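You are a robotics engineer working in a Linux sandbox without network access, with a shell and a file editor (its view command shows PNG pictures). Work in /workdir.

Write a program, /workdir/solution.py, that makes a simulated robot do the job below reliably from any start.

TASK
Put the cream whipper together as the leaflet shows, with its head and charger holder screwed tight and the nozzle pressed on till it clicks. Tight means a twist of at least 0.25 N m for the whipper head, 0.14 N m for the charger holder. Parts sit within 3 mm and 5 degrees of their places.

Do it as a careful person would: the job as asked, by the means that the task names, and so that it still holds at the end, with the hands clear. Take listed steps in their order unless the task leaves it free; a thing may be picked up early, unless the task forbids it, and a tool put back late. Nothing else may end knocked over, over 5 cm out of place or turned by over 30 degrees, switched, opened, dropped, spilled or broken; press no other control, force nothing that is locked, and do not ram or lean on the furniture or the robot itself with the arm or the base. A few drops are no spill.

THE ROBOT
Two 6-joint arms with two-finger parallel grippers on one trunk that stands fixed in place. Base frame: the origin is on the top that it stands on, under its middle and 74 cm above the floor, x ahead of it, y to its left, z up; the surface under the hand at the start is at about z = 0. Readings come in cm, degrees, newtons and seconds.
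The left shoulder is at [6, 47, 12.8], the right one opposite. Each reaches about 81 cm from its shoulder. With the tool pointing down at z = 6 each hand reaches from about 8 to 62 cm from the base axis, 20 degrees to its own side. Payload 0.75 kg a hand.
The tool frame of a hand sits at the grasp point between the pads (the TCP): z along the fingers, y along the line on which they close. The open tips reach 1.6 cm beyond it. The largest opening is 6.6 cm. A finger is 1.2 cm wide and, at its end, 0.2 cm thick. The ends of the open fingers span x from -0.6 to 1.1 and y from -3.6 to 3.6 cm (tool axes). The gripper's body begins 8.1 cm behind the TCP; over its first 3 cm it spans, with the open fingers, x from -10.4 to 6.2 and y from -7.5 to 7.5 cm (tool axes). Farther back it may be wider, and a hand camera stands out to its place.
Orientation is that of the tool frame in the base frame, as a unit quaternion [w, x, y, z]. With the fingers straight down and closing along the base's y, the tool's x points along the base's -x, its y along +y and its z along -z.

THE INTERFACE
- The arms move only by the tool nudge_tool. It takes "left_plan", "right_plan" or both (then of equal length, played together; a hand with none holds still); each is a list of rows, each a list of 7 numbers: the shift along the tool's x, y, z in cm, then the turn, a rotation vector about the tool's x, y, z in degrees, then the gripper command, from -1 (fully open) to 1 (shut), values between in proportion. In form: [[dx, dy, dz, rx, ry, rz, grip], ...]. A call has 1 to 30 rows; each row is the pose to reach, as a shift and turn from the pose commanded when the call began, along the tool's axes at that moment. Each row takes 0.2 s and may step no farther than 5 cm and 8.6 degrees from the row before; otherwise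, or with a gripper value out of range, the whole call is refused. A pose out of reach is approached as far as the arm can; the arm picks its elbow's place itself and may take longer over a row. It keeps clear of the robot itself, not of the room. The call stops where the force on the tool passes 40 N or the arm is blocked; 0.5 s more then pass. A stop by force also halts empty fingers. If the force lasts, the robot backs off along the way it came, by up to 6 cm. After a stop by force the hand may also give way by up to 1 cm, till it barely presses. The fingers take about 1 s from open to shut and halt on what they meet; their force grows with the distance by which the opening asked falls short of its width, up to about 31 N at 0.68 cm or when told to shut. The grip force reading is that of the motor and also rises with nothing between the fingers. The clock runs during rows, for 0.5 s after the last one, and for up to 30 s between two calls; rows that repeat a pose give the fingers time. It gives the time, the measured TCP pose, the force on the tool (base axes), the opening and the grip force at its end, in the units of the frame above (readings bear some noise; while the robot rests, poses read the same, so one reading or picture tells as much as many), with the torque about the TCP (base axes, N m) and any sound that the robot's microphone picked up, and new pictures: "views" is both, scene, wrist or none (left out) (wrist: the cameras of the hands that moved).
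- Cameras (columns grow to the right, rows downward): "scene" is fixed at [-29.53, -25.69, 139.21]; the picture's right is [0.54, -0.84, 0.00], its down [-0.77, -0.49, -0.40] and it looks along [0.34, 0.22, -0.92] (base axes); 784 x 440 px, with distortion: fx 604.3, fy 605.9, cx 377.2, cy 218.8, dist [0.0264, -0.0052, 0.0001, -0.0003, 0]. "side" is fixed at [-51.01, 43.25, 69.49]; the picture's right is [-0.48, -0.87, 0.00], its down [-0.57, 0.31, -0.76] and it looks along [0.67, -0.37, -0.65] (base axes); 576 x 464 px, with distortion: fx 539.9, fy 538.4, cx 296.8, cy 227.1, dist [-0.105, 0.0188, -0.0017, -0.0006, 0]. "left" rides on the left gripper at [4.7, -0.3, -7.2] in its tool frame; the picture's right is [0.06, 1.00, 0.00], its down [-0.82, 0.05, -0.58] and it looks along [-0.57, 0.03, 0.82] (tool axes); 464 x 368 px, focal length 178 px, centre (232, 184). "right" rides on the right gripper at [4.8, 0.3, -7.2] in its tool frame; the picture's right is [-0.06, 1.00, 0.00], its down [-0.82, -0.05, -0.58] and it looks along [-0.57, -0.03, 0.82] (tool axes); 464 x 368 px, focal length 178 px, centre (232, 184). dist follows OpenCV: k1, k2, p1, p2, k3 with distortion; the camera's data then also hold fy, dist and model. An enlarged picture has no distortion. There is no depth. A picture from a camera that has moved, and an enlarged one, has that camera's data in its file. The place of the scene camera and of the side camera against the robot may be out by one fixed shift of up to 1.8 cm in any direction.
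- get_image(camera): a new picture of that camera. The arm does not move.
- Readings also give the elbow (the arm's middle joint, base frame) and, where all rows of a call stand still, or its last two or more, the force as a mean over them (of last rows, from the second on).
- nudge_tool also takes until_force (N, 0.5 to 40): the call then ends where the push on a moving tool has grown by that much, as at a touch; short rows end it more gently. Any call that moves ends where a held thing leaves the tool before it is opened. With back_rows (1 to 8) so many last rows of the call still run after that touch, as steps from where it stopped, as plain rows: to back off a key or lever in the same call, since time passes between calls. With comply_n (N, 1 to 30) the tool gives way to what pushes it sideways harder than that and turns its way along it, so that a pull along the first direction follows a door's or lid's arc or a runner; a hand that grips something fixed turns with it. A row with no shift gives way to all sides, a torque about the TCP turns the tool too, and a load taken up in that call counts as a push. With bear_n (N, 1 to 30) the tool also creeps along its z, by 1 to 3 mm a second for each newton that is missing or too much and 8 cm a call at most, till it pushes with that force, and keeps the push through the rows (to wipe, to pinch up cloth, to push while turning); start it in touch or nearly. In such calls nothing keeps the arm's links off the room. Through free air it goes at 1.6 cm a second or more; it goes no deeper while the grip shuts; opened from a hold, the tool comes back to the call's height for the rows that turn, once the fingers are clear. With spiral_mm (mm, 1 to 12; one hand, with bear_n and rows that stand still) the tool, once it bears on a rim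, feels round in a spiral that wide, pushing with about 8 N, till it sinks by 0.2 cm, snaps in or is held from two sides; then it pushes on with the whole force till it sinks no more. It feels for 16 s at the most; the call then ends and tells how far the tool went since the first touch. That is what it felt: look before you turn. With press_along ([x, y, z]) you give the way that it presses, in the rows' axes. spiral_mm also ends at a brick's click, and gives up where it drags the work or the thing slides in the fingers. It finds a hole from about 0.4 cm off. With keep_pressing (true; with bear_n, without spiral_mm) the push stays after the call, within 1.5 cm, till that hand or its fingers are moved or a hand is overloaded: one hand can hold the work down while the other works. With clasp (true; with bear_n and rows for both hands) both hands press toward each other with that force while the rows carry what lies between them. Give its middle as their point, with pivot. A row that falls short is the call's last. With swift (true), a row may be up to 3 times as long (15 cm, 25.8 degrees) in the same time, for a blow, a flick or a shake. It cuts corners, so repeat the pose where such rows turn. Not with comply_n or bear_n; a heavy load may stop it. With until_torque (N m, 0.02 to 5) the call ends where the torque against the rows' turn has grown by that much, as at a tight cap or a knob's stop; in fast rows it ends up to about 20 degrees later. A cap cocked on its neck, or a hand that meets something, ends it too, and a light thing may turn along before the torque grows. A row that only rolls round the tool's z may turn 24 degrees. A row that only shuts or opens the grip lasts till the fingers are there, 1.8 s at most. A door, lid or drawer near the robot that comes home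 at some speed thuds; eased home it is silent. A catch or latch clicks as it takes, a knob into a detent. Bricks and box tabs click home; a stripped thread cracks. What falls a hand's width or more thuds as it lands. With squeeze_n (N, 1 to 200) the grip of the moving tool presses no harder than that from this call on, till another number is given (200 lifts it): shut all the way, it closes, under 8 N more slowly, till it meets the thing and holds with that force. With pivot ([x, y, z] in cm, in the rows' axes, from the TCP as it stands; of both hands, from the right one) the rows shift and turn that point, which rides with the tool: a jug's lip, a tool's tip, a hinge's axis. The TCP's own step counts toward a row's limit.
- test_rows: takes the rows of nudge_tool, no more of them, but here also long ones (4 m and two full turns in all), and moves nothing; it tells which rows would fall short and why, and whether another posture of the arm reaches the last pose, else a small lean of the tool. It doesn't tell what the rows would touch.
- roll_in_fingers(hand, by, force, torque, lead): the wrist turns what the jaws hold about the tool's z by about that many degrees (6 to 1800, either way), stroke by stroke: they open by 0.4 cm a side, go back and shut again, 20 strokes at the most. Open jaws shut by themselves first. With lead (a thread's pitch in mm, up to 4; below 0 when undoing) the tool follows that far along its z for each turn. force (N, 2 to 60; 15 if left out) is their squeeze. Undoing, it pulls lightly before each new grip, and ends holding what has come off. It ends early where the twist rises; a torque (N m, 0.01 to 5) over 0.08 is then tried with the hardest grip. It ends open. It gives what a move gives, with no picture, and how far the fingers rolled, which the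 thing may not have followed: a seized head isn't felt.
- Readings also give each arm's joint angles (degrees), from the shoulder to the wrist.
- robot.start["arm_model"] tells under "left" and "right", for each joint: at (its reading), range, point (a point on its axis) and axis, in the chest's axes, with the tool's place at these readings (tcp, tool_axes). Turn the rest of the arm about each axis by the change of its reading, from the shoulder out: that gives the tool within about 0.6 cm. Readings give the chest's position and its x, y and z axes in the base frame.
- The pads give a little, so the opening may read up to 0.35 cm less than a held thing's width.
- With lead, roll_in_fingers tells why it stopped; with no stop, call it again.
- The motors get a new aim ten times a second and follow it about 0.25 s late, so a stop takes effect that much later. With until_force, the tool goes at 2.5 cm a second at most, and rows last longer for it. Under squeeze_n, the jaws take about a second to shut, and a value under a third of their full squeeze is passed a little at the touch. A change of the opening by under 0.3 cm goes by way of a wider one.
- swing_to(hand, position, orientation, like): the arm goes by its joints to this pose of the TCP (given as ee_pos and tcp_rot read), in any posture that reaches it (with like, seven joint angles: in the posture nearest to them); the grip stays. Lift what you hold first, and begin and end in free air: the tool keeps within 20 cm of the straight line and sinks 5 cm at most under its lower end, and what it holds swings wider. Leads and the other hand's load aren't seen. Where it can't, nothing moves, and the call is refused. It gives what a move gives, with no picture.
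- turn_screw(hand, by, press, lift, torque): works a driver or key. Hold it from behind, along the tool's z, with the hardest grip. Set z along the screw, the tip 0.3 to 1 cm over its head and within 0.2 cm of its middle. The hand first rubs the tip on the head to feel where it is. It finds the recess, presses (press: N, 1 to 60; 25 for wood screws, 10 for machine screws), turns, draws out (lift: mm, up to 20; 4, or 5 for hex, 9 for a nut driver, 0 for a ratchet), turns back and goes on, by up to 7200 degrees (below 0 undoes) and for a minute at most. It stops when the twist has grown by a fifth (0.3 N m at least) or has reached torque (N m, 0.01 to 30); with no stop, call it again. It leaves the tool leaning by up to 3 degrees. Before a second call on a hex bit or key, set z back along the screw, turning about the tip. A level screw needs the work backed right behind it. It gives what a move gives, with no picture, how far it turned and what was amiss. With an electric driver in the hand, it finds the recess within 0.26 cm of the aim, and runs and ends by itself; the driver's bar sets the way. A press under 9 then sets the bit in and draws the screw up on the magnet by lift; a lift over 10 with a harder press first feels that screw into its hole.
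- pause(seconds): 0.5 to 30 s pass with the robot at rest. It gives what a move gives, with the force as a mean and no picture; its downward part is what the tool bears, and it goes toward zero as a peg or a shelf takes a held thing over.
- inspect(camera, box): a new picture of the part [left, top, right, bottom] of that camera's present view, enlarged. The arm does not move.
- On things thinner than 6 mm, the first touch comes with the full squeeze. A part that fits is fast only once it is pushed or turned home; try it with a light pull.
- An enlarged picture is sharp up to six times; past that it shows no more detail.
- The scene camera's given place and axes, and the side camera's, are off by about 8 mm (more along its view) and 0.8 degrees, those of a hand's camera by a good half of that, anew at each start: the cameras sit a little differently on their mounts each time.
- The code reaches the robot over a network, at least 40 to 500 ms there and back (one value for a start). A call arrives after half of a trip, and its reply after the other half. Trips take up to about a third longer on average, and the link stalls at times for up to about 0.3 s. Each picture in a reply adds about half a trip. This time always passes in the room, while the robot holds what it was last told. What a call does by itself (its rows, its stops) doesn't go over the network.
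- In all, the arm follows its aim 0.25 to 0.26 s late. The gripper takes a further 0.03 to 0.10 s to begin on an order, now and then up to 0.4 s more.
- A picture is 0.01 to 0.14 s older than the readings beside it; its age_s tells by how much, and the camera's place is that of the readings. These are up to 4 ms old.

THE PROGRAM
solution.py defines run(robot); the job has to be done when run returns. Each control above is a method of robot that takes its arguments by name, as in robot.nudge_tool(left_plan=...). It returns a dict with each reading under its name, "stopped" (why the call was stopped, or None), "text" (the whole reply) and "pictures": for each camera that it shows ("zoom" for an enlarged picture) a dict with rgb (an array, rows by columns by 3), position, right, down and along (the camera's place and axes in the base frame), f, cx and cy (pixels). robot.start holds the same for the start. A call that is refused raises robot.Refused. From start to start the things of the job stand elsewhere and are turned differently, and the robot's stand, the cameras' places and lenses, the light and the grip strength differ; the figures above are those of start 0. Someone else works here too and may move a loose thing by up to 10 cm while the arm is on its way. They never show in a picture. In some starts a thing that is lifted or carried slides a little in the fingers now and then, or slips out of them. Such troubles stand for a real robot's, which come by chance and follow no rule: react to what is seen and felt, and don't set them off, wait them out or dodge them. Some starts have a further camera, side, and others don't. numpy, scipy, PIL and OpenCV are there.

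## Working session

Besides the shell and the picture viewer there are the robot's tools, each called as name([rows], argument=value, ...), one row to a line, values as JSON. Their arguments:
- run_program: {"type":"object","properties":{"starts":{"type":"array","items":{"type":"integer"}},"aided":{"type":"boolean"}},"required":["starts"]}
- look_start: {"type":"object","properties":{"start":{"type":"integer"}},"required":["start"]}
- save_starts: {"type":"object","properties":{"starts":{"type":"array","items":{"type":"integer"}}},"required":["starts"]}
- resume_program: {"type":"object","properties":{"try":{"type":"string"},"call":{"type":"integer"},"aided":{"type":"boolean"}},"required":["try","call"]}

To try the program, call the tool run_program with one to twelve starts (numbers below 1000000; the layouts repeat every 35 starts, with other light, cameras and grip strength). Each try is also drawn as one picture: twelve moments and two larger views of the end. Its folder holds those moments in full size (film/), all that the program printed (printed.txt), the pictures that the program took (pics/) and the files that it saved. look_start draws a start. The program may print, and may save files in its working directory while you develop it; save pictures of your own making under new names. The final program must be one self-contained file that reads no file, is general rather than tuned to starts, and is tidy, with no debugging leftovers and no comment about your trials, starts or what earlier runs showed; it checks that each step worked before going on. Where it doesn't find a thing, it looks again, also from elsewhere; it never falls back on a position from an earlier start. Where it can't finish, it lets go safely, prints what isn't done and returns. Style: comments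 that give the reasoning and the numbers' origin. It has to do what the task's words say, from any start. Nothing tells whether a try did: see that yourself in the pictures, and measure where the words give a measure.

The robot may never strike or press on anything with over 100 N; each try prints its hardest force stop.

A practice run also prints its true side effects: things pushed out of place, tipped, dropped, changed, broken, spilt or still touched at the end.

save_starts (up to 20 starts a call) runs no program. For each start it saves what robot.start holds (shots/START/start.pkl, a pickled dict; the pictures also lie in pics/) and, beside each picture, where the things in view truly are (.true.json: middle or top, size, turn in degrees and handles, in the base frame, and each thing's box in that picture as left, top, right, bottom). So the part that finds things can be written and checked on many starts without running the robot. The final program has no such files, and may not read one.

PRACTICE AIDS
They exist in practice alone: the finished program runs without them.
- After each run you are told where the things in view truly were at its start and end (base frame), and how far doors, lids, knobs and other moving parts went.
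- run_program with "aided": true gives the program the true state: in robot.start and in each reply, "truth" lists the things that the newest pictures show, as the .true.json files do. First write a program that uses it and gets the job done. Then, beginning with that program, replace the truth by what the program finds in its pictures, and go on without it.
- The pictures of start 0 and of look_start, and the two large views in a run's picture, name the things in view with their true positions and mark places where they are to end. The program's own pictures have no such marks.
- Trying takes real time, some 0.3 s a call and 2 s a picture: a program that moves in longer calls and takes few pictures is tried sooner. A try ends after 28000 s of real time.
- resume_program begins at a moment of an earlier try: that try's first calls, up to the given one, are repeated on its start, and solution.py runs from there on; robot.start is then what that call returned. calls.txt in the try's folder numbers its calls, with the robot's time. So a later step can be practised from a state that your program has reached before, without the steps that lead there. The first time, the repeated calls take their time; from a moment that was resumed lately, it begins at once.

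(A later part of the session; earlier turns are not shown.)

```bash
cd /workdir && ls && wc -l src/*.py
```

```text
__pycache__
cal6.pkl
cams.pkl
ck.sh
dt.sh
dv.py
ed.py
exp
fin.py
hands.pkl
hands.py
mk.sh
mont.py
pics
rp.py
runs
shots
sights
sights.py
solution.py
src
src_ctx5
src_ctx6
src_ctx7
start0
t1.py
t10.py
t11.py
t12.py
t13.py
t14.py
t15.py
t16.py
t17.py
t18.py
t19.py
t2.py
t20.py
t21.py
t22.py
t23.py
t24.py
t25.py
t26.py
t27.py
t28.py
t29.py
t3.py
t30.py
t31.py
t32.py
t33.py
t34.py
t35.py
t36.py
t37.py
t38.py
t39.py
t4.py
t40.py
t41.py
t42.py
t43.py
t44.py
t45.py
t46.py
t47.py
t48.py
t49.py
t5.py
t50.py
t6.py
t7.py
t8.py
t9.py
tr.py
v
vs.py
    91 src/a_math.py
   391 src/b_vision.py
   143 src/c_parts.py
    47 src/d_kin.py
   134 src/e_survey.py
   289 src/f_arm.py
    69 src/g_find.py
   287 src/h_eyes.py
   247 src/i_plan.py
   451 src/j_job.py
    26 src/z_run.py
  2175 total
```

```bash
cd /workdir && cat src/j_job.py
```

```text
# ---------------------------------------------------------------- the job

# Where the right hand looks from (x, y, heading); the left one mirrors them. The first three calibrate the arm.
LOOKOUTS = ((16, -29, 90), (9, -18, 30), (22, -15, 150), (-3, -22, 115), (14, -19, -40), (4, -18, -150), (22, -4, 60))


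class Job:
    """The leaflet's steps. Each begins from what is known at the time, so after a mishap it can simply begin again."""

    def __init__(self, robot):
        survey = Survey()
        self.robot, self.arms = robot, {side: Arm(robot, side, survey) for side in SHOULDER}
        self.eyes = Eyes(robot, survey, self.arms)
        self.plan = Planner(self.arms, self.eyes)
        self.calibrated = False
        self.worker = self.site = None  # the arm that turns and presses, and where the bottle stood when it was chosen
        self.helper = self.way_out = None  # the arm that holds the bottle just now, and the poses by which it came
        self.turned = {name: 0.0 for name in THREADS}
        self.idle = {name: [0.05] * 3 for name in THREADS}  # torque readings while a part ran freely: friction
        self.fast = set()  # the parts that are tight or clicked home

    def undone(self):
        steps = [("gasket", "in"), ("head", "on"), ("head", "tight"), ("charger", "in"), ("holder", "on"),
                 ("holder", "tight"), ("nozzle", "home")]
        return [(name, state) for name, state in steps
                if name not in (self.fast if state in ("tight", "home") else self.eyes.built)]

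    def carrier(self):
        return next((arm for arm in self.arms.values() if arm.load), None)

    def advance(self):
        """Do the next step, or what is needed before it."""
        name, state = self.undone()[0]
        lost, arm = self.eyes.lost(), self.carrier()
        if not self.calibrated:
            self.take_stock()
        elif arm and not (arm.load == name and arm.firm and arm in self.plan.fitters(name, self.worker)):
            self.stow(arm)
        elif name in lost or self.eyes.top in lost:
            self.seek(name, self.eyes.top)
        elif self.site is None or norm(self.eyes.pose("bottle").p - self.site) > 2:
            self.choose_site()
        elif state == "tight":
            self.screw(name)
        else:
            self.bring(name)

    # ------------------------------------------------------------ getting about

    def route(self, arm, goal):
        if np.abs(arm.angles - goal).max() > 1.5:
            arm.swing(self.plan.room(arm, self.eyes.things()).route(goal))

    def travel(self, arm, pose, like=PARK):
        """Round everything to a pose, with the wrist bent as in like."""
        goal = arm.solve([pose], like)
        if goal is None or not bent(goal[0], like):
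            raise Mishap(f"a pose is out of the {arm.side} arm's reach")
        if home(arm.angles) is not like:
            self.park(arm)
            arm.flip()
        self.route(arm, goal[0])

    def park(self, *arms):
        for arm in arms:
            if arm is self.helper:
                self.release()
            self.route(arm, home(arm.angles))

    def lookouts(self, arm):
        """Level hand poses over the table, with their headings."""
        mirror = -1 if arm.side == "left" else 1
        return [Pose((x, mirror * y, 0), hand(mirror * heading)) for x, y, heading in LOOKOUTS]

    def look_from(self, arm, lookout):
        room = self.plan.room(arm, self.eyes.things())
        for pose in (lookout.moved(24 * UP), lookout.moved(31 * UP)):
            if room.gap(arm.solve([pose], PARK), OPEN) > 3.5:  # so far may an arm be off before it is calibrated
                self.travel(arm, pose)
                self.eyes.look(arm)
                return

    def take_stock(self):
        self.park(*self.arms.values())
        self.eyes.scan()
        for arm in self.arms.values():
            for lookout in self.lookouts(arm)[:3]:
                self.look_from(arm, lookout)
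            self.park(arm)
        self.calibrated = True
        if self.eyes.lost():
            self.seek(*self.eyes.lost())

    def seek(self, *names):
        """Look for things with the fixed cameras, then with the hands from all round, beginning where they were last."""
        def missing():
            return [name for name in self.eyes.lost() if name in names]

        self.park(*self.arms.values())
        self.eyes.scan()
        last = next((self.eyes.upset[name] for name in missing() if name in self.eyes.upset), np.zeros(3))
        for arm in sorted(self.arms.values(), key=lambda arm: norm(last - SHOULDER[arm.side])):
            for lookout in sorted(self.lookouts(arm), key=lambda pose: norm(pose((-10, 0, 0)) - last)):
                if missing():
                    self.look_from(arm, lookout)
            self.park(arm)
        if missing():
            name = missing()[-1]
            if name in SEATS and name == self.eyes.top and name not in self.fast:
                self.eyes.remove(name)  # it may have come off, so the whipper is next sought without it
            raise Mishap(f"the {name} is nowhere to be seen")

    def choose_site(self):
        self.park(*self.arms.values())
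        self.worker, spot = self.plan.site(self.eyes.things())
        if spot is not None:
            if self.carrier():
                return self.stow(self.carrier())
            way = self.plan.fetch("bottle", self.eyes.things(), self.arms.values(), spot=spot)
            self.pick("bottle", way)
            self.put(way.arm, spot)
        self.site = self.eyes.pose("bottle").p
        print(f"the {self.worker.side} arm builds the whipper at {self.site[:2].round()}")

    # ------------------------------------------------------------ taking and setting down

    def close_on(self, arm, name):
        arm.shut()
        if abs(arm.width - GRIPS[name].width) > 0.25:
            self.eyes.forget(name)
            raise Mishap(f"the fingers closed to {arm.width:.1f} cm, which is not the {name}")

    def pick(self, name, way):
        arm, eyes, grip = way.arm, self.eyes, GRIPS[name]
        planned, slant = eyes.pose(name), -way.tool.axis[2]
        near = (SHAPES[name].height - grip.height + 1.4) / slant  # the tips just clear of its top

        def tool(back=0.0):
            return backed(grasp(name, eyes.pose(name), way.tool.R), back)

        self.plan.failed.append((arm, way.tool))  # till it has worked
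        self.park(*[other for other in self.arms.values() if other not in (arm, self.helper)])
        self.travel(arm, tool(way.hover))
        arm.open(opening_for(name))
        for back in (way.hover, near):
            arm.go(tool(back), within=0.6 if back > near else 0.15)
            eyes.sight(arm, name)
            room = self.plan.room(arm, without(eyes.things(), name))
            if (norm(eyes.pose(name).p - planned.p) > 1.5 or room.gap(arm.solve(line(arm.tool, tool())), arm.width) < 0.2
                    or name == "head" and abs(wrap(eyes.pose(name).yaw - planned.yaw)) > 10):
                raise Mishap(f"the {name} has to be taken another way")
        arm.go(tool(near), within=0.12)
        arm.go(tool(), step=1.0, within=0.1)
        self.close_on(arm, name)
        self.plan.failed.pop()
        hold = arm.tool.inv() @ eyes.pose(name)
        arm.load, arm.firm, arm.balks = name, True, 0
        arm.hold = hold.moved((0, -hold(grip.height * UP)[1], 0))  # the pads have centred it
        if name in SEATS and name in eyes.built:
            eyes.remove(name)
        eyes.forget(name)
        eyes.in_hand(arm, eyes.take(arm.side), fresh=True)
        arm.go(arm.tool.moved(2 * UP), step=0.7)
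        eyes.look(arm)
        if arm.hold.inv()(PAD)[2] > grip.limit:
            arm.firm = False
            raise Mishap(f"the {name} hangs too low in the fingers to be carried")
        arm.go(arm.tool.moved((way.hover * slant - 2) * UP))

    def let_go(self, arm, name):
        arm.open(opening_for(name))
        arm.back_off()

    def taken(self, spot, name):
        solids = self.eyes.solids(self.eyes.things())
        return any(solid.distance(pose.inv()(spot + 0.5 * UP)) < SHAPES[name].radius + 0.5 for solid, pose in solids)

    def put(self, arm, spot):
        """Carry the load to a spot of the table and stand it there."""
        cost, heading = self.plan.setting(arm, arm.load, arm.hold, self.eyes.things(), spot=spot)
        if cost == np.inf:
            raise Mishap(f"the {arm.load} can't be put down there")
        self.travel(arm, carrying(arm.hold, heading, spot + 10 * UP))
        self.eyes.look(arm)
        if self.taken(spot, arm.load):
            raise Mishap(f"the spot for the {arm.load} is taken")
        self.set_down(arm, heading, spot)

    def set_down(self, arm, heading, spot):
        name, eyes = arm.load, self.eyes
        arm.go(carrying(arm.hold, heading, spot + np.clip(arm.carried.p[2], 0.3, 1.2) * UP), step=1.5)
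        for _ in range(3):  # the joints' friction may leave it hanging a little above the table
            arm.go(carrying(arm.hold, heading, spot - 0.15 * UP), step=0.3)
            if arm.carried.p[2] < 0.08:
                break
        eyes.expect(name, Pose(arm.carried.p * (1, 1, 0), spin(arm.carried.yaw)), 0.2)
        self.let_go(arm, name)
        eyes.sight(arm, name)

    def stow(self, arm):
        """Stand the load on the table: straight below if it is still low, else on the nearest free spot."""
        foot, things = arm.carried.p, self.eyes.things()
        if foot[2] < 4 and not self.taken(foot * (1, 1, 0), arm.load):
            return self.set_down(arm, bearing(arm.tool.R[:, 1]) - 90, foot * (1, 1, 0))
        for spot in sorted(self.plan.free_spots(things, 6), key=lambda spot: norm(spot - foot))[:40:2]:
            if self.plan.setting(arm, arm.load, arm.hold, things, spot=spot)[0] < 2:
                return self.put(arm, spot)
        raise Mishap(f"there is no spot for the {arm.load}")

    def bring(self, name):
        """Fetch a part and set it on the whipper, or first on a spot of the table from which that is easier."""
        if not self.carrier():
            things, worker = self.eyes.things(), self.worker
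            way = self.plan.delivery(name, things, worker)
            if self.helper:
                meanwhile = self.plan.fetch(name, things, [worker], beside=self.helper.angles)
                if meanwhile and meanwhile.cost < way.cost + 1:
                    way = meanwhile
                else:
                    self.park(worker, self.helper)
            self.pick(name, way)
            if way.spot is not None:
                return self.put(way.arm, way.spot)
        if name == "nozzle":
            self.steady()
        self.mount(self.carrier(), name)

    # ------------------------------------------------------------ putting a part on the whipper

    def mount(self, arm, name):
        eyes, seat, planned = self.eyes, SEATS[name], arm.hold
        cost, heading = self.plan.setting(arm, name, arm.hold, eyes.things())
        if cost == np.inf:
            arm.firm = False
            raise Mishap(f"the {name} can't be set on as it is held")

        def tool(z, aside=0.05):  # the hand camera's slanted view places a seat 0.5 mm too near
            return carrying(arm.hold, heading, seat_point(name, eyes.things(), z), aside)

        def height():
            return arm.carried.p[2] - eyes.built[seat.on]

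        self.travel(arm, tool(seat.over + 3, seat.aside))
        eyes.look(arm)
        arm.go(tool(seat.over + 1.2, seat.aside), within=0.3)
        eyes.sight(arm, "gasket" if name == "head" else seat.on)
        if angle_between(arm.hold.axis, planned.axis) > 5:
            raise Mishap(f"the {name} has to be set on another way")
        if name == "head":
            eyes.expect("bottle", Pose(eyes.pose("gasket").p * (1, 1, 0)), 0.05)
        arm.go(tool(seat.over + 0.7), within=0.07)
        # Short steps, for as long as the part follows them, keep the force under about 8 N wherever it lands.
        # The tips that hold the gasket meet the rim before it does.
        lowest, slack = (seat.rest + 0.1, 0.8) if name == "gasket" else (seat.rest - 0.3, 0.4)
        for z in np.linspace(seat.over + 0.7, lowest, int((seat.over + 0.7 - lowest) / 0.45) + 2)[1:]:
            arm.go(tool(z), step=0.2, touching=True)
            if height() > z + 0.45:
                break
        self.last_short = height() - seat.rest
        if height() > seat.rest + slack:
            arm.balks += 1
            arm.firm = arm.balks < 2 + (name == "charger")
            raise Mishap(f"the {name} stopped {height() - seat.rest:.1f} cm above its seat")
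        if name == "nozzle":
            self.press(arm, tool(seat.rest))
        z = eyes.built[seat.on] + seat.rest - 0.55 * (name == "nozzle")
        eyes.add(name, Pose((*seat_point(name, eyes.things(), 0)[:2], z), spin(arm.carried.yaw)))
        self.turned[name] = 0.0
        self.let_go(arm, name)
        found = eyes.look(arm).get(name)
        if not found and name not in self.fast:
            eyes.remove(name)
            raise Mishap(f"the {name} does not show in its seat")
        if name == "gasket":
            self.settle(arm, found)
        if name == "nozzle" and found:
            print(f"the nozzle leans by {angle_between(eyes.lean(found, name), UP):.1f} degrees")

    def settle(self, arm, found):
        """A gasket that was 1.5 mm off hangs with one edge on the rim. The shut fingers draw it to its low side."""
        eyes = self.eyes
        for reach in (1.15, 1.3, 1.45):  # the hole's radius, less the fingers', and a little more each time
            axis = eyes.lean(found, "gasket")
            if angle_between(axis, UP) < 5.5:
                return
            print(f"the gasket sits askew by {angle_between(axis, UP):.0f} degrees")
            above, inside = arm.tool, Pose(eyes.pose("bottle").p + 13.9 * UP, arm.tool.R) @ Pose((-0.28, 0, 0.7 - TIP))
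            arm.shut()
            arm.go(inside.moved(2 * UP), within=0.1)
            for pose in (inside, inside.moved(reach * unit(axis * (1, 1, 0))), inside, inside.moved(2 * UP)):
                arm.go(pose, step=0.3, touching=True)
            arm.go(above)
            arm.open()
            eyes.loosen()
            found = eyes.sight(arm, "gasket")

    def press(self, arm, seated):
        """Push the nozzle down, a little harder each time, till it is heard to click.

        The soft arm buckles under the push and would leave the nozzle leaning, so it is steered back over the stem.
        """
        force, steer, after = 4, np.zeros(3), 0
        while force <= 30 and after < 5:
            miss = (seated.p - arm.tool.p) * (1, 1, 0)
            if after and norm(miss) < 0.07:
                break
            steer += 0.7 * miss
            goal = seated.moved(steer + (arm.tool.p[2] - 0.1 - seated.p[2]) * UP)
            arm.follow(arm.solve([goal]), push=-force * UP, rest=1)
            self.last_press = (force, arm.tool.p - seated.p, turn_of(arm.tool.R @ seated.R.T), arm.reply[arm.side + "_force"]); dbg("  press", *self.last_press)
            if "snap" in arm.reply["text"] or "click" in arm.reply["text"]:
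                self.fast.add("nozzle")
            after += "nozzle" in self.fast
            force += 0 if after else 2
        arm.follow(arm.solve([arm.tool]), touching=True)
        if "nozzle" not in self.fast:
            arm.firm = False
            raise Mishap("the nozzle did not click")

    # ------------------------------------------------------------ holding the bottle and screwing

    def steady(self):
        """The other arm takes the bottle from the side, as it would otherwise spin or tip."""
        if self.helper:
            return
        arm, eyes = self.plan.other(self.worker), self.eyes
        self.park(self.worker)
        cost, heading = self.plan.steadying(arm, eyes.things())
        if cost == np.inf:
            self.site = None
            raise Mishap("the bottle can't be held where it stands")
        arm.open()
        self.travel(arm, stance(eyes.pose("bottle"), heading)[0], READY)
        for i in (1, 2):
            arm.go(stance(eyes.pose("bottle"), heading)[i], within=0.3)
            eyes.sight_flank(arm)
        poses = stance(eyes.pose("bottle"), heading)
        arm.go(backed(poses[3], 4.5), within=0.1)
        self.helper, self.way_out = arm, poses[2::-1]
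        arm.go(poses[3], step=0.7)
        arm.shut()
        eyes.loosen()
        if abs(arm.width - 6) > 0.3:
            raise Mishap("the fingers did not close on the bottle")

    def release(self):
        arm, self.helper = self.helper, None
        arm.open()
        for pose in self.way_out:
            arm.go(pose, step=1.2)
        self.eyes.loosen()

    def screw(self, name):
        """Turn a part down its thread stroke by stroke, until the wrist feels the twist asked for."""
        arm, eyes, thread = self.worker, self.eyes, THREADS[name]
        self.steady()
        clear = SHAPES[name].height - GRIPS[name].height + 1.3
        outward = bearing(eyes.pose(name).p - SHOULDER[arm.side])

        def tool(lift):  # as far back as the wrist can roll, with the fingers beside the lever
            poses = [grasp(name, eyes.pose(name), hand(outward + back)) for back in range(160, -30, -5)]
            return next(pose for pose in poses if name != "head" or misses_lever(pose, eyes.pose(name))).moved(lift * UP)

        self.travel(arm, tool(clear + 2))
        arm.open(opening_for(name))
        above = True
        while name not in self.fast:
            if self.turned[name] > thread.travel + 400:
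                raise Mishap(f"the {name} does not get tight")
            if above:
                arm.go(tool(clear), within=0.3)
                eyes.sight(arm, name)
                arm.go(tool(clear), within=0.1)
            arm.go(tool(0), step=1.0, within=0.1)
            self.close_on(arm, name)
            before = arm.angles[5]
            try:
                twist = self.stroke(arm, name)
            finally:
                turned = arm.angles[5] - before
                self.turned[name] += turned
            seat = SEATS[name]
            z = eyes.built[seat.on] + seat.rest - thread.lead * min(self.turned[name], thread.travel) / 360
            eyes.add(name, Pose((*eyes.pose(name).p[:2], z), spin(eyes.pose(name).yaw - turned)))
            if twist >= thread.enough:
                if self.turned[name] < thread.travel - 150:
                    raise Mishap(f"the {name} jams before it is down")
                self.fast.add(name)
            arm.open(opening_for(name))
            above = name == "head" or name in self.fast
            arm.go(arm.tool.moved(clear * above * UP), step=1.2)
            if name not in self.fast:  # the roll back is longer than half a turn, so it goes by the joints
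                arm.swing(arm.solve([tool(clear * above)], PARK))
        eyes.look(arm)

    def stroke(self, arm, name):
        """Roll as far as the wrist goes or until the part is tight; returns by how much the twist has grown (N m).

        Past its seat the head gains 0.065 N m a degree and soon squirts out of the pads. So the roll goes by single
        steps, each with a reading: at its beginning, where the seat is due, and wherever the twist has begun to grow.
        """
        thread, start, roll, axis, width = THREADS[name], arm.tool, arm.angles[5], self.eyes.pose(name).p, arm.width

        def roll_through(degrees, **options):  # about the part's own axis, sinking with the thread
            poses = [Pose(axis - thread.lead * d / 360 * UP, spin(-d)) @ Pose(-axis) @ start for d in degrees]
            return arm.follow(arm.solve(poses), touching=True, **options)

        end, due = 160 - roll, thread.travel - 15 - self.turned[name]
        done, wary, grown = 0.0, 5.0, [0.0]
        while done < end + 10 * (grown[-1] > 0.07):
            if done >= wary and grown[-1] < 0.07 and not due <= done < due + 40:
                goal, step = (min(due, end), 7.5) if done < due else (end, 2.5)
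                if roll_through([*np.arange(done + step, goal, step), goal], until_torque=0.13):
                    done = goal
                else:
                    done = arm.angles[5] - roll
                    wary = done + 12
                continue
            done += np.clip((thread.aim - grown[-1]) / thread.slope, 1, 3)
            roll_through([done])
            twist = (arm.twist + arm.pause().twist) / 2
            grown.append(twist - np.median(self.idle[name]))
            if grown[-1] < 0.07:
                self.idle[name].append(twist)
            slipping = arm.width < width - 0.05 or max(grown[-2:]) < max(grown)
            if grown[-1] >= thread.aim or slipping and max(grown) > 0.6 * thread.aim:
                break
        arm.follow(arm.solve([arm.tool]), touching=True)
        self.last_stroke = (round(self.turned[name] + done), np.median(self.idle[name]).round(2), np.round(grown, 2), width, arm.width)
        return max(grown)

    # ------------------------------------------------------------ mishaps

    def regroup(self):
        """Free the hands from whatever they touch, keeping a part that is still held."""
        for arm in self.arms.values():
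            if arm is self.helper:
                continue
            if arm.load and arm.pause().width < GRIPS[arm.load].width - 0.6:
                arm.load = None
            if not arm.load:
                arm.open(max(arm.width + 2, 4))
                if arm.tool.p[2] < 24:
                    arm.back_off()
            elif arm.load in SEATS and SEATS[arm.load].on in self.eyes.marks:
                seat = SEATS[arm.load]
                below = seat_point(arm.load, self.eyes.things(), seat.over + 2) - arm.carried.p
                if norm(below[:2]) < 2 and below[2] > 0:
                    arm.go(arm.tool.moved(below[2] * UP), step=1.0)
```

```bash
cd /workdir && cat src/h_eyes.py src/z_run.py exp/dev.py
```

```text
# ---------------------------------------------------------------- keeping track of the things

class Eyes:
    """Where everything is. Each picture checks the things in it, and looks for those that have gone missing."""

    def __init__(self, robot, survey, arms):
        self.robot, self.survey, self.arms = robot, survey, arms
        self.marks = {}  # the things whose place is known, with their landmarks
        self.built = {"bottle": 0.0}  # the parts of the whipper so far, with the heights of their feet
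        self.upset = {}  # the parts that may have fallen, as they were touched or went missing, with their last places
        self.leaflet = self.table = None
        pictures = robot.start["pictures"]
        self.fixed = [name for name in ("scene", "side") if name in pictures]
        for name in self.fixed:
            survey.add_camera(name, View(pictures[name]).given)
        for side, arm in arms.items():
            survey.add_camera(side, arm.reading.inv() @ View(pictures[side]).given)
        for side in arms:
            self.sight_fingers(self.view(side, pictures[side]))
        self.overview(self.view("scene", pictures["scene"]))

    def pose(self, name):
        if name not in self.marks:
            raise Mishap(f"the {name} is not where it was")
        return self.survey.mark(self.marks[name])

    def things(self):
        return {name: self.pose(name) for name in self.marks}

    def expect(self, name, pose, spread=20.0, rise=0.003):
        """From now on the thing is taken to be at this pose, give or take spread sideways and rise in height."""
        self.marks[name] = self.survey.add_mark(pose, spread, rise)

    def forget(self, name):
        """The thing has to be found anew; if it is a part of the whipper, the whole whipper has."""
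        for part in self.marks.keys() & (self.built if name in self.built else [name]):
            self.upset[part] = self.pose(part).p
            del self.marks[part]

    def loosen(self):
        """The whipper may have been nudged."""
        for name in self.showing():
            self.expect(name, Pose((*self.pose(name).p[:2], self.built[name]), self.pose(name).R), 0.25)

    def add(self, name, pose):
        """A part has been put on the whipper."""
        self.built[name] = pose.p[2]
        self.expect(name, pose, 0.15)
        for hidden in self.built.keys() - self.showing():
            self.marks.pop(hidden, None)

    def remove(self, name):
        """A part is not on the whipper after all."""
        del self.built[name]
        self.forget(name)
        for part in self.showing() if "bottle" in self.marks else ():
            if part not in self.marks:
                self.expect(part, self.pose(SEATS[part].on) @ Pose((*SEATS[part].at, SEATS[part].rest)), 0.15)

    def showing(self):
        """The whipper's parts but for the gasket under the head and the charger in the holder."""
        return [name for name in self.built if dict(gasket="head", charger="holder").get(name) not in self.built]

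    @property
    def top(self):
        """The whipper's uppermost large part, by which it is found."""
        return [name for name in self.built if name in ("bottle", "gasket", "head")][-1]

    @property
    def next(self):
        return next((name for name in SEATS if name not in self.built), None)

    def lost(self):
        held = [arm.load for arm in self.arms.values()]
        return [name for name in SHAPES if name not in self.marks and name not in held
                and (name not in self.built or name == self.top)]

    def solids(self, things):
        solids = [(HULLS[name], pose) for name, pose in things.items()] + [(hull, Pose()) for hull in FIXED]
        if "head" in things:
            solids.append((HULLS["lever"], things["head"]))
        return solids + ([(HULLS["leaflet"], self.leaflet.pose)] if self.leaflet else [])

    def view(self, camera, picture):
        view = View(picture)
        view.name, view.angles = camera, None
        if camera in self.arms:
            self.arms[camera].refine(view.given @ self.survey.mounts[camera].inv())
            view.angles = self.arms[camera].angles.copy()
        return self.dress(view)

    def dress(self, view):
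        """The picture with its camera's pose as now estimated, and with what stands in its way."""
        view = copy.copy(view)
        view.pose, view.covers = self.survey.camera(view.name, view.angles), self.solids({})
        for side, arm in self.arms.items():
            if side == view.name:
                view.covers += [(hull, arm.tool) for hull in finger_hulls(arm.width)]
            else:
                view.covers.append((Balls(arm.balls(arm.angles, arm.width) * (1, 1, 1, 0.85)), Pose()))
            if arm.load:
                view.covers.append((SHAPES[arm.load], arm.carried))
        return view

    def take(self, camera):
        return self.view(camera, self.robot.get_image(camera=camera)["pictures"][camera])

    def zoom(self, view, point):
        """An enlargement at about 14 pixels per cm around a point."""
        size = vec(view.w, view.h) * view.scale(point) / 14
        corner = np.clip(view.pixels(point) - size / 2, 0, vec(view.w, view.h) - size)
        reply = self.robot.inspect(camera=view.name, box=[int(v) for v in (*corner, *(corner + size))])
        return self.view(view.name, reply["pictures"]["zoom"])

    def sight_fingers(self, view):
        arm = self.arms[view.name]
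        view.covers = []
        found = fit(view, finger_edges(arm.width), arm.tool, [0.6] * 3 + [0.4] * 3, 1.3 * view.scale(arm.tool.p),
                    depths=np.arange(-2.1, 2.2, 0.3))
        if found.merit > 0.3:
            self.survey.absorb({"fingers": found})

    def others(self, view, name):
        """The other things, as far as they could hide some of this one."""
        sight = unit(view.pose.p - self.pose(name).p) if name in self.marks else None
        return [(SHAPES[other], self.pose(other)) for other in self.marks if other != name and
                (sight is None or norm(np.cross(self.pose(other).p - self.pose(name).p, sight)) < 17)]

    def search(self, view, name):
        """Fits of a thing on any spot that no other thing takes up. A part that fell may also be in its seat."""
        family = self.built if name in self.built else [name]
        rest = {other: pose for other, pose in self.things().items() if other not in family}
        spots = SPOTS
        for solid, pose in self.solids(rest):
            spots = spots[solid.distance(pose.inv()(spots + 0.5 * UP)) > 0.6 * SHAPES[name].radius]
        spots = spots + self.built.get(name, 0) * UP
        if name in self.upset and name == self.next and SEATS[name].on in rest:
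            spots = np.r_[spots, [seat_point(name, rest, SEATS[name].rest)]]
        return standing(view, name, spots, [(SHAPES[other], rest[other]) for other in rest])

    def confirm(self, view, name):
        """A fit of the thing near its known place, False if it should show there but doesn't, None if it is hidden."""
        shape, pose, others = SHAPES[name], self.pose(name), self.others(view, name)
        outline = Outline(view, shape, pose, others)
        shown, doubt = len(outline) / outline.total, self.survey.doubt(view, pose(shape.middle), self.marks[name])
        if shown < 0.3:
            return None
        if doubt < 0.45:
            loose, reach = [doubt + 0.1] * 3 + [0.5, 0.5, 4], 3 * doubt * view.scale(pose.p) + 2
            found = fit(view, shape, pose, loose, reach, others)
            if name == "head" and found.merit < 0.55:  # its rim fits however it is turned
                turned = fit(view, shape, best_yaw(view, shape, found.pose, 3, others), loose, reach, others)
                found = turned if turned.merit > found.merit + 0.05 else found
            if found.merit > 0.28 and found.shown > 0.3:
                return found
        else:
            around = np.arange(-3 * doubt, 3 * doubt + 0.5, 0.5)
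            fits = standing(view, name, pose.p + grid(around, around), others, 2)
            if fits and fits[0].score > SURE[name]:
                return fits[0]
        return False if shown > 0.7 else None

    def update(self, view):
        """Use a picture; returns the fits of the things seen in it."""
        answers = {name: self.confirm(view, name) for name in self.marks}
        seen = {name: found for name, found in answers.items() if found}
        odd = self.survey.absorb({self.marks[name]: found for name, found in seen.items()})
        view = self.dress(view)
        for name in SHAPES:
            doubted = answers.get(name) is False or self.marks.get(name) in odd
            if doubted and name in seen and seen[name].merit < 0.55:
                del seen[name]
            if not (name in self.lost() or doubted and (name not in self.built or name == self.top)):
                continue
            fits = self.search(view, name)
            if fits and fits[0].score > SURE[name]:
                seen[name] = fits[0]
                self.moved(name, fits[0])
            elif doubted and self.gone(view, name):
                print(f"the {name} has gone from its place")
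                self.forget(name)
        return seen

    def gone(self, view, name):
        """Whether there is nothing but table where the thing should show."""
        shape, pose = SHAPES[name], self.pose(name)
        sure = self.survey.doubt(view, pose(shape.middle), self.marks[name]) < 0.5
        return sure and np.nanmean(view.sample(view.tint("table"), pose(shape.colour[1])[None])) > 0.85

    def pin(self, name, found):
        """Let one sighting alone say where a thing is. That cancels the arm's flex in the posture it was taken in."""
        seen = found.pose(found.outline.local[:, 2].mean() * UP)  # its axis, at the height of the edges that show
        self.expect(name, Pose((*seen[:2], self.built.get(name, 0)), spin(found.pose.yaw)))
        self.survey.absorb({self.marks[name]: found})

    def moved(self, name, found):
        if name not in self.built and found.pose.p[2] > 5:
            print(f"the {name} is in its seat")
            return self.add(name, Pose(seat_point(name, self.things(), SEATS[name].rest), spin(found.pose.yaw)))
        if name in self.marks and norm(found.pose.p - self.pose(name).p) > 1:
            print(f"the {name} has moved by {norm(found.pose.p - self.pose(name).p):.1f} cm")
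        self.pin(name, found)
        for part in self.showing() if name in self.built else ():
            if part != name:
                at = SEATS[part].at if part in SEATS else MID
                self.expect(part, self.pose(name) @ Pose((*at, self.built[part] - self.built[name])), 0.15)

    def overview(self, view):
        """Use a picture of a fixed camera, which also shows the leaflet and how far the table goes."""
        view.covers = [cover for cover in view.covers if cover[0] is not HULLS["leaflet"]]
        found = find_leaflet(view)
        if found and found.match > 0.6 and (not self.leaflet or found.score > 0.8 * self.leaflet.score):
            self.leaflet = found
        if view.name == "scene":
            self.table = find_table(view)
        self.update(self.dress(view))

    def scan(self):
        """Look at the table with the fixed cameras, enlarging what might be a missing thing."""
        for camera in self.fixed:
            view = self.take(camera)
            self.overview(view)
            for name in self.lost():
                for found in self.search(view, name):
                    if name in self.lost() and found.match > 0.35:
                        self.update(self.zoom(view, found.pose(SHAPES[name].middle)))
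            if self.leaflet and not self.lost():
                break

    def look(self, arm):
        """Use a picture of a hand's camera: first for what it holds, then for what stands around."""
        view = self.take(arm.side)
        if arm.load:
            self.in_hand(arm, view)
        return self.update(self.dress(view))

    def sight(self, arm, name):
        """Look, and place a thing by this picture; returns its fit."""
        found = self.look(arm).get(name)
        if not found:
            self.forget(name)
            raise Mishap(f"the {name} does not show where it should")
        self.pin(name, found)
        return found

    def sight_flank(self, arm):
        """Place the bottle by its two sides, as the hand sees them that is about to grip it."""
        view, pose = self.take(arm.side), self.pose("bottle")
        found = fit(view, FLANK, pose, [0.5, 0.5, 0.02, 0.3, 0.3, 1], 1.5 * view.scale(pose(FLANK.middle)), depths=(-1, -0.5, 0, 0.5, 1))
        if found.merit < 0.3 or self.survey.absorb({self.marks["bottle"]: found}):
            self.forget("bottle")
            raise Mishap("the bottle does not show where it should")
        self.pin("bottle", found)
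        return found

    def lean(self, found, name):
        """The axis of a part on the whipper, fitted without taking it to be upright. It points toward the low side."""
        view, shape, pose = found.view, SHAPES[name], self.pose(name)
        fits = [fit(view, shape, pose.moved(0.02 * norm(tilt) * UP, tilt), [0.15, 0.15, 0.3, 5, 5, 0.1], 0.3 * view.scale(pose.p),
                    self.others(view, name)) for tilt in hoops((0, 0), n=1).tolist() + hoops((8, 0), n=4).tolist()]
        return max(fits, key=lambda found: found.merit).pose.axis

    def in_hand(self, arm, view, fresh=False):
        """Measure how the load sits; fresh: it has just been gripped and still stands on the table.

        One picture can't tell a shift across the fingers from a slide along them. But a part that still stands has not
        slid, and later it can only slide. The pads keep it centred and square between them all along.
        """
        name, shape, hold, close = arm.load, SHAPES[arm.load].plain(), arm.hold, copy.copy(view)
        close.pose, close.covers = self.survey.mount(arm.side), [(hull, Pose()) for hull in finger_hulls(arm.width)]
        if arm.width < 0.5 * GRIPS[name].width:
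            raise Mishap(f"the {name} has slipped out of the fingers")
        loose = [0.12, 0.005, 0.03, 0.03, 0.3] if fresh else [0.02, 0.005, 0.25, 0.03, 0.6]
        found = fit(close, shape, hold, loose + [0.03 if shape.round else 2], 0.2 * close.scale(hold(shape.middle)),
                    origin=hold.inv()(PAD), axes=between(-UP, hold.axis))
        slid = not fresh and found.all_round < 0.3 and slid_in_hand(close, shape, hold)
        if slid and slid.all_round > max(0.33, 1.6 * found.all_round):
            print(f"the {name} has slid by {slid.pose.inv()(PAD)[2] - hold.inv()(PAD)[2]:.1f} cm and swivelled by "
                  f"{angle_between(slid.pose.axis, hold.axis):.0f} degrees in the fingers")
            found = slid
        arm.hold = found.pose
        if arm.firm and found.merit < 0.22 and not fresh:
            arm.firm = False
            raise Mishap(f"the {name} does not show in the fingers as it should")
        return found


def attempt(action):
    """Whether an action went through."""
    try:
        action()
        return True
    except Mishap as mishap:
        print(mishap)
        return False


def run(robot):
    job, mishaps = Job(robot), 0
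    for _ in range(60):  # an untroubled job takes about ten steps
        if not job.undone() or mishaps == 15:
            break
        if not attempt(job.advance):
            mishaps += 1
            attempt(job.regroup) or attempt(job.regroup)
    for _ in range(3):
        if job.carrier():
            attempt(lambda: job.stow(job.carrier())) or attempt(job.regroup)
    for arm in sorted(job.arms.values(), key=lambda arm: arm is job.helper):
        attempt(lambda: job.park(arm))
    print("not done: " + ", ".join(" ".join(step) for step in job.undone()) if job.undone() else "the whipper is together")


# ================= development wrapper (not part of the final program)
import pickle, time, traceback, builtins
np.set_printoptions(precision=2, suppress=True, linewidth=170)
_N={'whipper bottle':'bottle','whipper gasket':'gasket','whipper head':'head','gas charger':'charger','charger holder':'holder','whipper nozzle':'nozzle','charger block':'block'}
_LOG=[]; _TXT=[]; _T={}; _ST={'t':0}
def dbg(*a): _TXT.append('%3d %4.0f '%(len(_LOG)-1,_ST['t'])+' '.join(str(x) for x in a))
def print(*a): dbg('PRINT',*a); builtins.print('%d:'%(len(_LOG)-1),*a)
def _tp(t):
    R=spin(t['yaw']); p=vec(*t['centre'][:2],t['foot_top_z'][0])
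    return Pose(p-R@vec(0,.65,0) if 'head' in t['name'] else p,R)
def _pack(r):
    r=dict(r); r['pictures']={k:dict(p,rgb=cv2.imencode('.png',p['rgb'])[1]) for k,p in (r.get('pictures') or {}).items()}; return r
_W={}; _J=[]
def _watch(r):
    """log true slides in the hand and things that move by themselves"""
    if not _J or not hasattr(_J[0],'arms'): return
    for t in r.get('truth',[]):
        n=_N.get(t['name'],t['name']); c=vec(*t['centre']); key='w'
        for h,a in _J[0].arms.items():
            if a.load==n:
                b=copy.copy(a); b.read(r); c=b.tool.inv()(c); key=h
        o=_W.get(n)
        if o and o[0]==key and norm(c-o[1])>(.22 if key!='w' else 1.4 if n=='head' else .45) or o and key=='w' and abs(t['tilt']-o[2])>2:
            dbg('  TRUE',n,'in '+key if key!='w' else 'at %s'%c,'moved',c-o[1],'tilt',t['tilt'])
        elif o and o[0]==key: continue
        _W[n]=(key,c,t['tilt'])
_ji=Job.__init__
def _ji2(self,*a): _J[:]=[self]; _ji(self,*a)
Job.__init__=_ji2
class _Spy:
    def __init__(s,robot): s._r=robot; s.start=robot.start; s.Refused=robot.Refused; s._note('start',{},robot.start)
    def _note(s,n,k,r):
        _LOG.append((n,k,_pack(r))); _ST['t']=r.get('time',_ST['t'])
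        if r.get('pictures'): _T.clear(); _T.update({_N[t['name']]:t for t in r.get('truth',[]) if t['name'] in _N})
        x=[l for l in r['text'].split('\n') if l.startswith(('heard','stopped'))]
        if x: dbg('REPLY',x)
        if 'out of reach' in r['text']: dbg('REPLY out of reach')
        if 'time' in r: _watch(r)
    def __getattr__(s,n):
        def f(**k):
            r=getattr(s._r,n)(**k); s._note(n,k,r); return r
        return f
def _trace(cls,name,after=None):
    f=getattr(cls,name)
    def g(self,*a,**k):
        if not after: dbg('>>',name,*[getattr(x,'side',x if isinstance(x,(str,int,float,np.ndarray)) else '%s lean %.0f cost %.1f'%(x.arm.side,angle_between(x.tool.axis,-UP),x.cost) if isinstance(x,Fetch) else '') for x in a])
        r=f(self,*a,**k)
        if after: after(self,r,*a)
        return r
    setattr(cls,name,g)
def _err(E,n):
    if n not in _T or n not in E.marks: return ''
    t=_tp(_T[n]); return '%s'%(E.pose(n).p-t.p)[:2]+('y%.0f'%wrap(E.pose(n).yaw-t.yaw) if n=='head' else '')+(' TILT%d'%_T[n]['tilt'] if _T[n]['tilt']>1 else '')
def _upd(E,seen,view): dbg('  view',view.name,' '.join('%s:%.2f%s'%(n[:3],f.merit,_err(E,n)) for n,f in seen.items()),'LOST %s'%E.lost() if E.lost() else '')
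def _sig(E,f,arm,n): dbg('  sight',n,'%.2f'%f.merit,_err(E,n),'fit-mark',f.pose.p-E.pose(n).p,'tilt %.1f'%angle_between(f.pose.axis,UP),'true z',_T[n]['foot_top_z'] if n in _T else '')
def _inh(E,f,arm,view,*x):
    n=arm.load; P=arm.tool@arm.hold; t=_T.get(n)
    dbg('  hand',n,'%.2f/%.2f'%(f.merit,f.all_round),'pinch',arm.hold(GRIPS[n].height*UP),'axis',arm.hold.axis,'w',arm.width,*(('err',P(SHAPES[n].middle+(vec(0,.65,0) if n=='head' else 0))-t['centre'],'tilt %.1f/%d'%(angle_between(P.axis,UP),t['tilt'])) if t else ()))
for _n in 'take_stock seek choose_site pick put stow mount settle press steady release screw stroke regroup'.split(): _trace(Job,_n)
_trace(Eyes,'sight_flank',lambda E,f,arm:_sig(E,f,arm,'bottle')); _trace(Eyes,'update',_upd); _trace(Eyes,'sight',_sig); _trace(Eyes,'in_hand',_inh)
_trace(Job,'take_stock',lambda J,r:[dbg('  cal',h,J.eyes.survey[h,'joints'],J.eyes.survey[h,'foot'],J.eyes.survey[h]) for h in SHOULDER])
_trace(Job,'stroke',lambda J,r,*a:dbg('  stroke',*J.last_stroke)); _trace(Job,'mount',lambda J,r,*a:dbg('  short %.2f'%J.last_short))
class _Pk(pickle.Pickler):
    def persistent_id(s,o):
        if isinstance(o,_Spy): return 'ROBOT'
        if isinstance(o,type) and globals().get(o.__name__) is o: return o.__name__
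        for k,v in SHAPES.items():
            if o is v: return 'SHAPES[%r]'%k
        if o is LEAFLET: return 'LEAFLET'
class _Up(pickle.Unpickler):
    def persistent_load(s,i): return s.robot if i=='ROBOT' else eval(i)
_adv=Job.advance
def _adv2(self):
    if not _ST.get('replay'):
        lf=self.eyes.leaflet
        if lf: lf.view=lf.outline=None
        for a in self.arms.values(): a.reply=dict(a.reply,pictures={})
        _Pk(open('ck%03d.pkl'%(len(_LOG)-1+_ST.get('base',0)),'wb')).dump(self)
    dbg('ADVANCE',self.undone()[0]); _adv(self)
Job.advance=_adv2
_CK=None
def _resume(self,robot):
    u=_Up(__import__('io').BytesIO(__import__('base64').b64decode(_CK))); u.robot=robot; o=u.load(); self.__dict__.update(o.__dict__); _J[:]=[self]
_run=run
def run(robot):
    t=time.process_time()
    if _CK: Job.__init__=_resume
    try: _run(_Spy(robot))
    except BaseException:
        print(traceback.format_exc()[-900:])
    finally:
        builtins.print('cpu %.0f calls %d time %.0f'%(time.process_time()-t,len(_LOG),_ST['t']))
        if not _ST.get('replay'): pickle.dump(_LOG,open('log.pkl','wb')); open('dev.txt','w').write('\n'.join(_TXT)+'\n')
```

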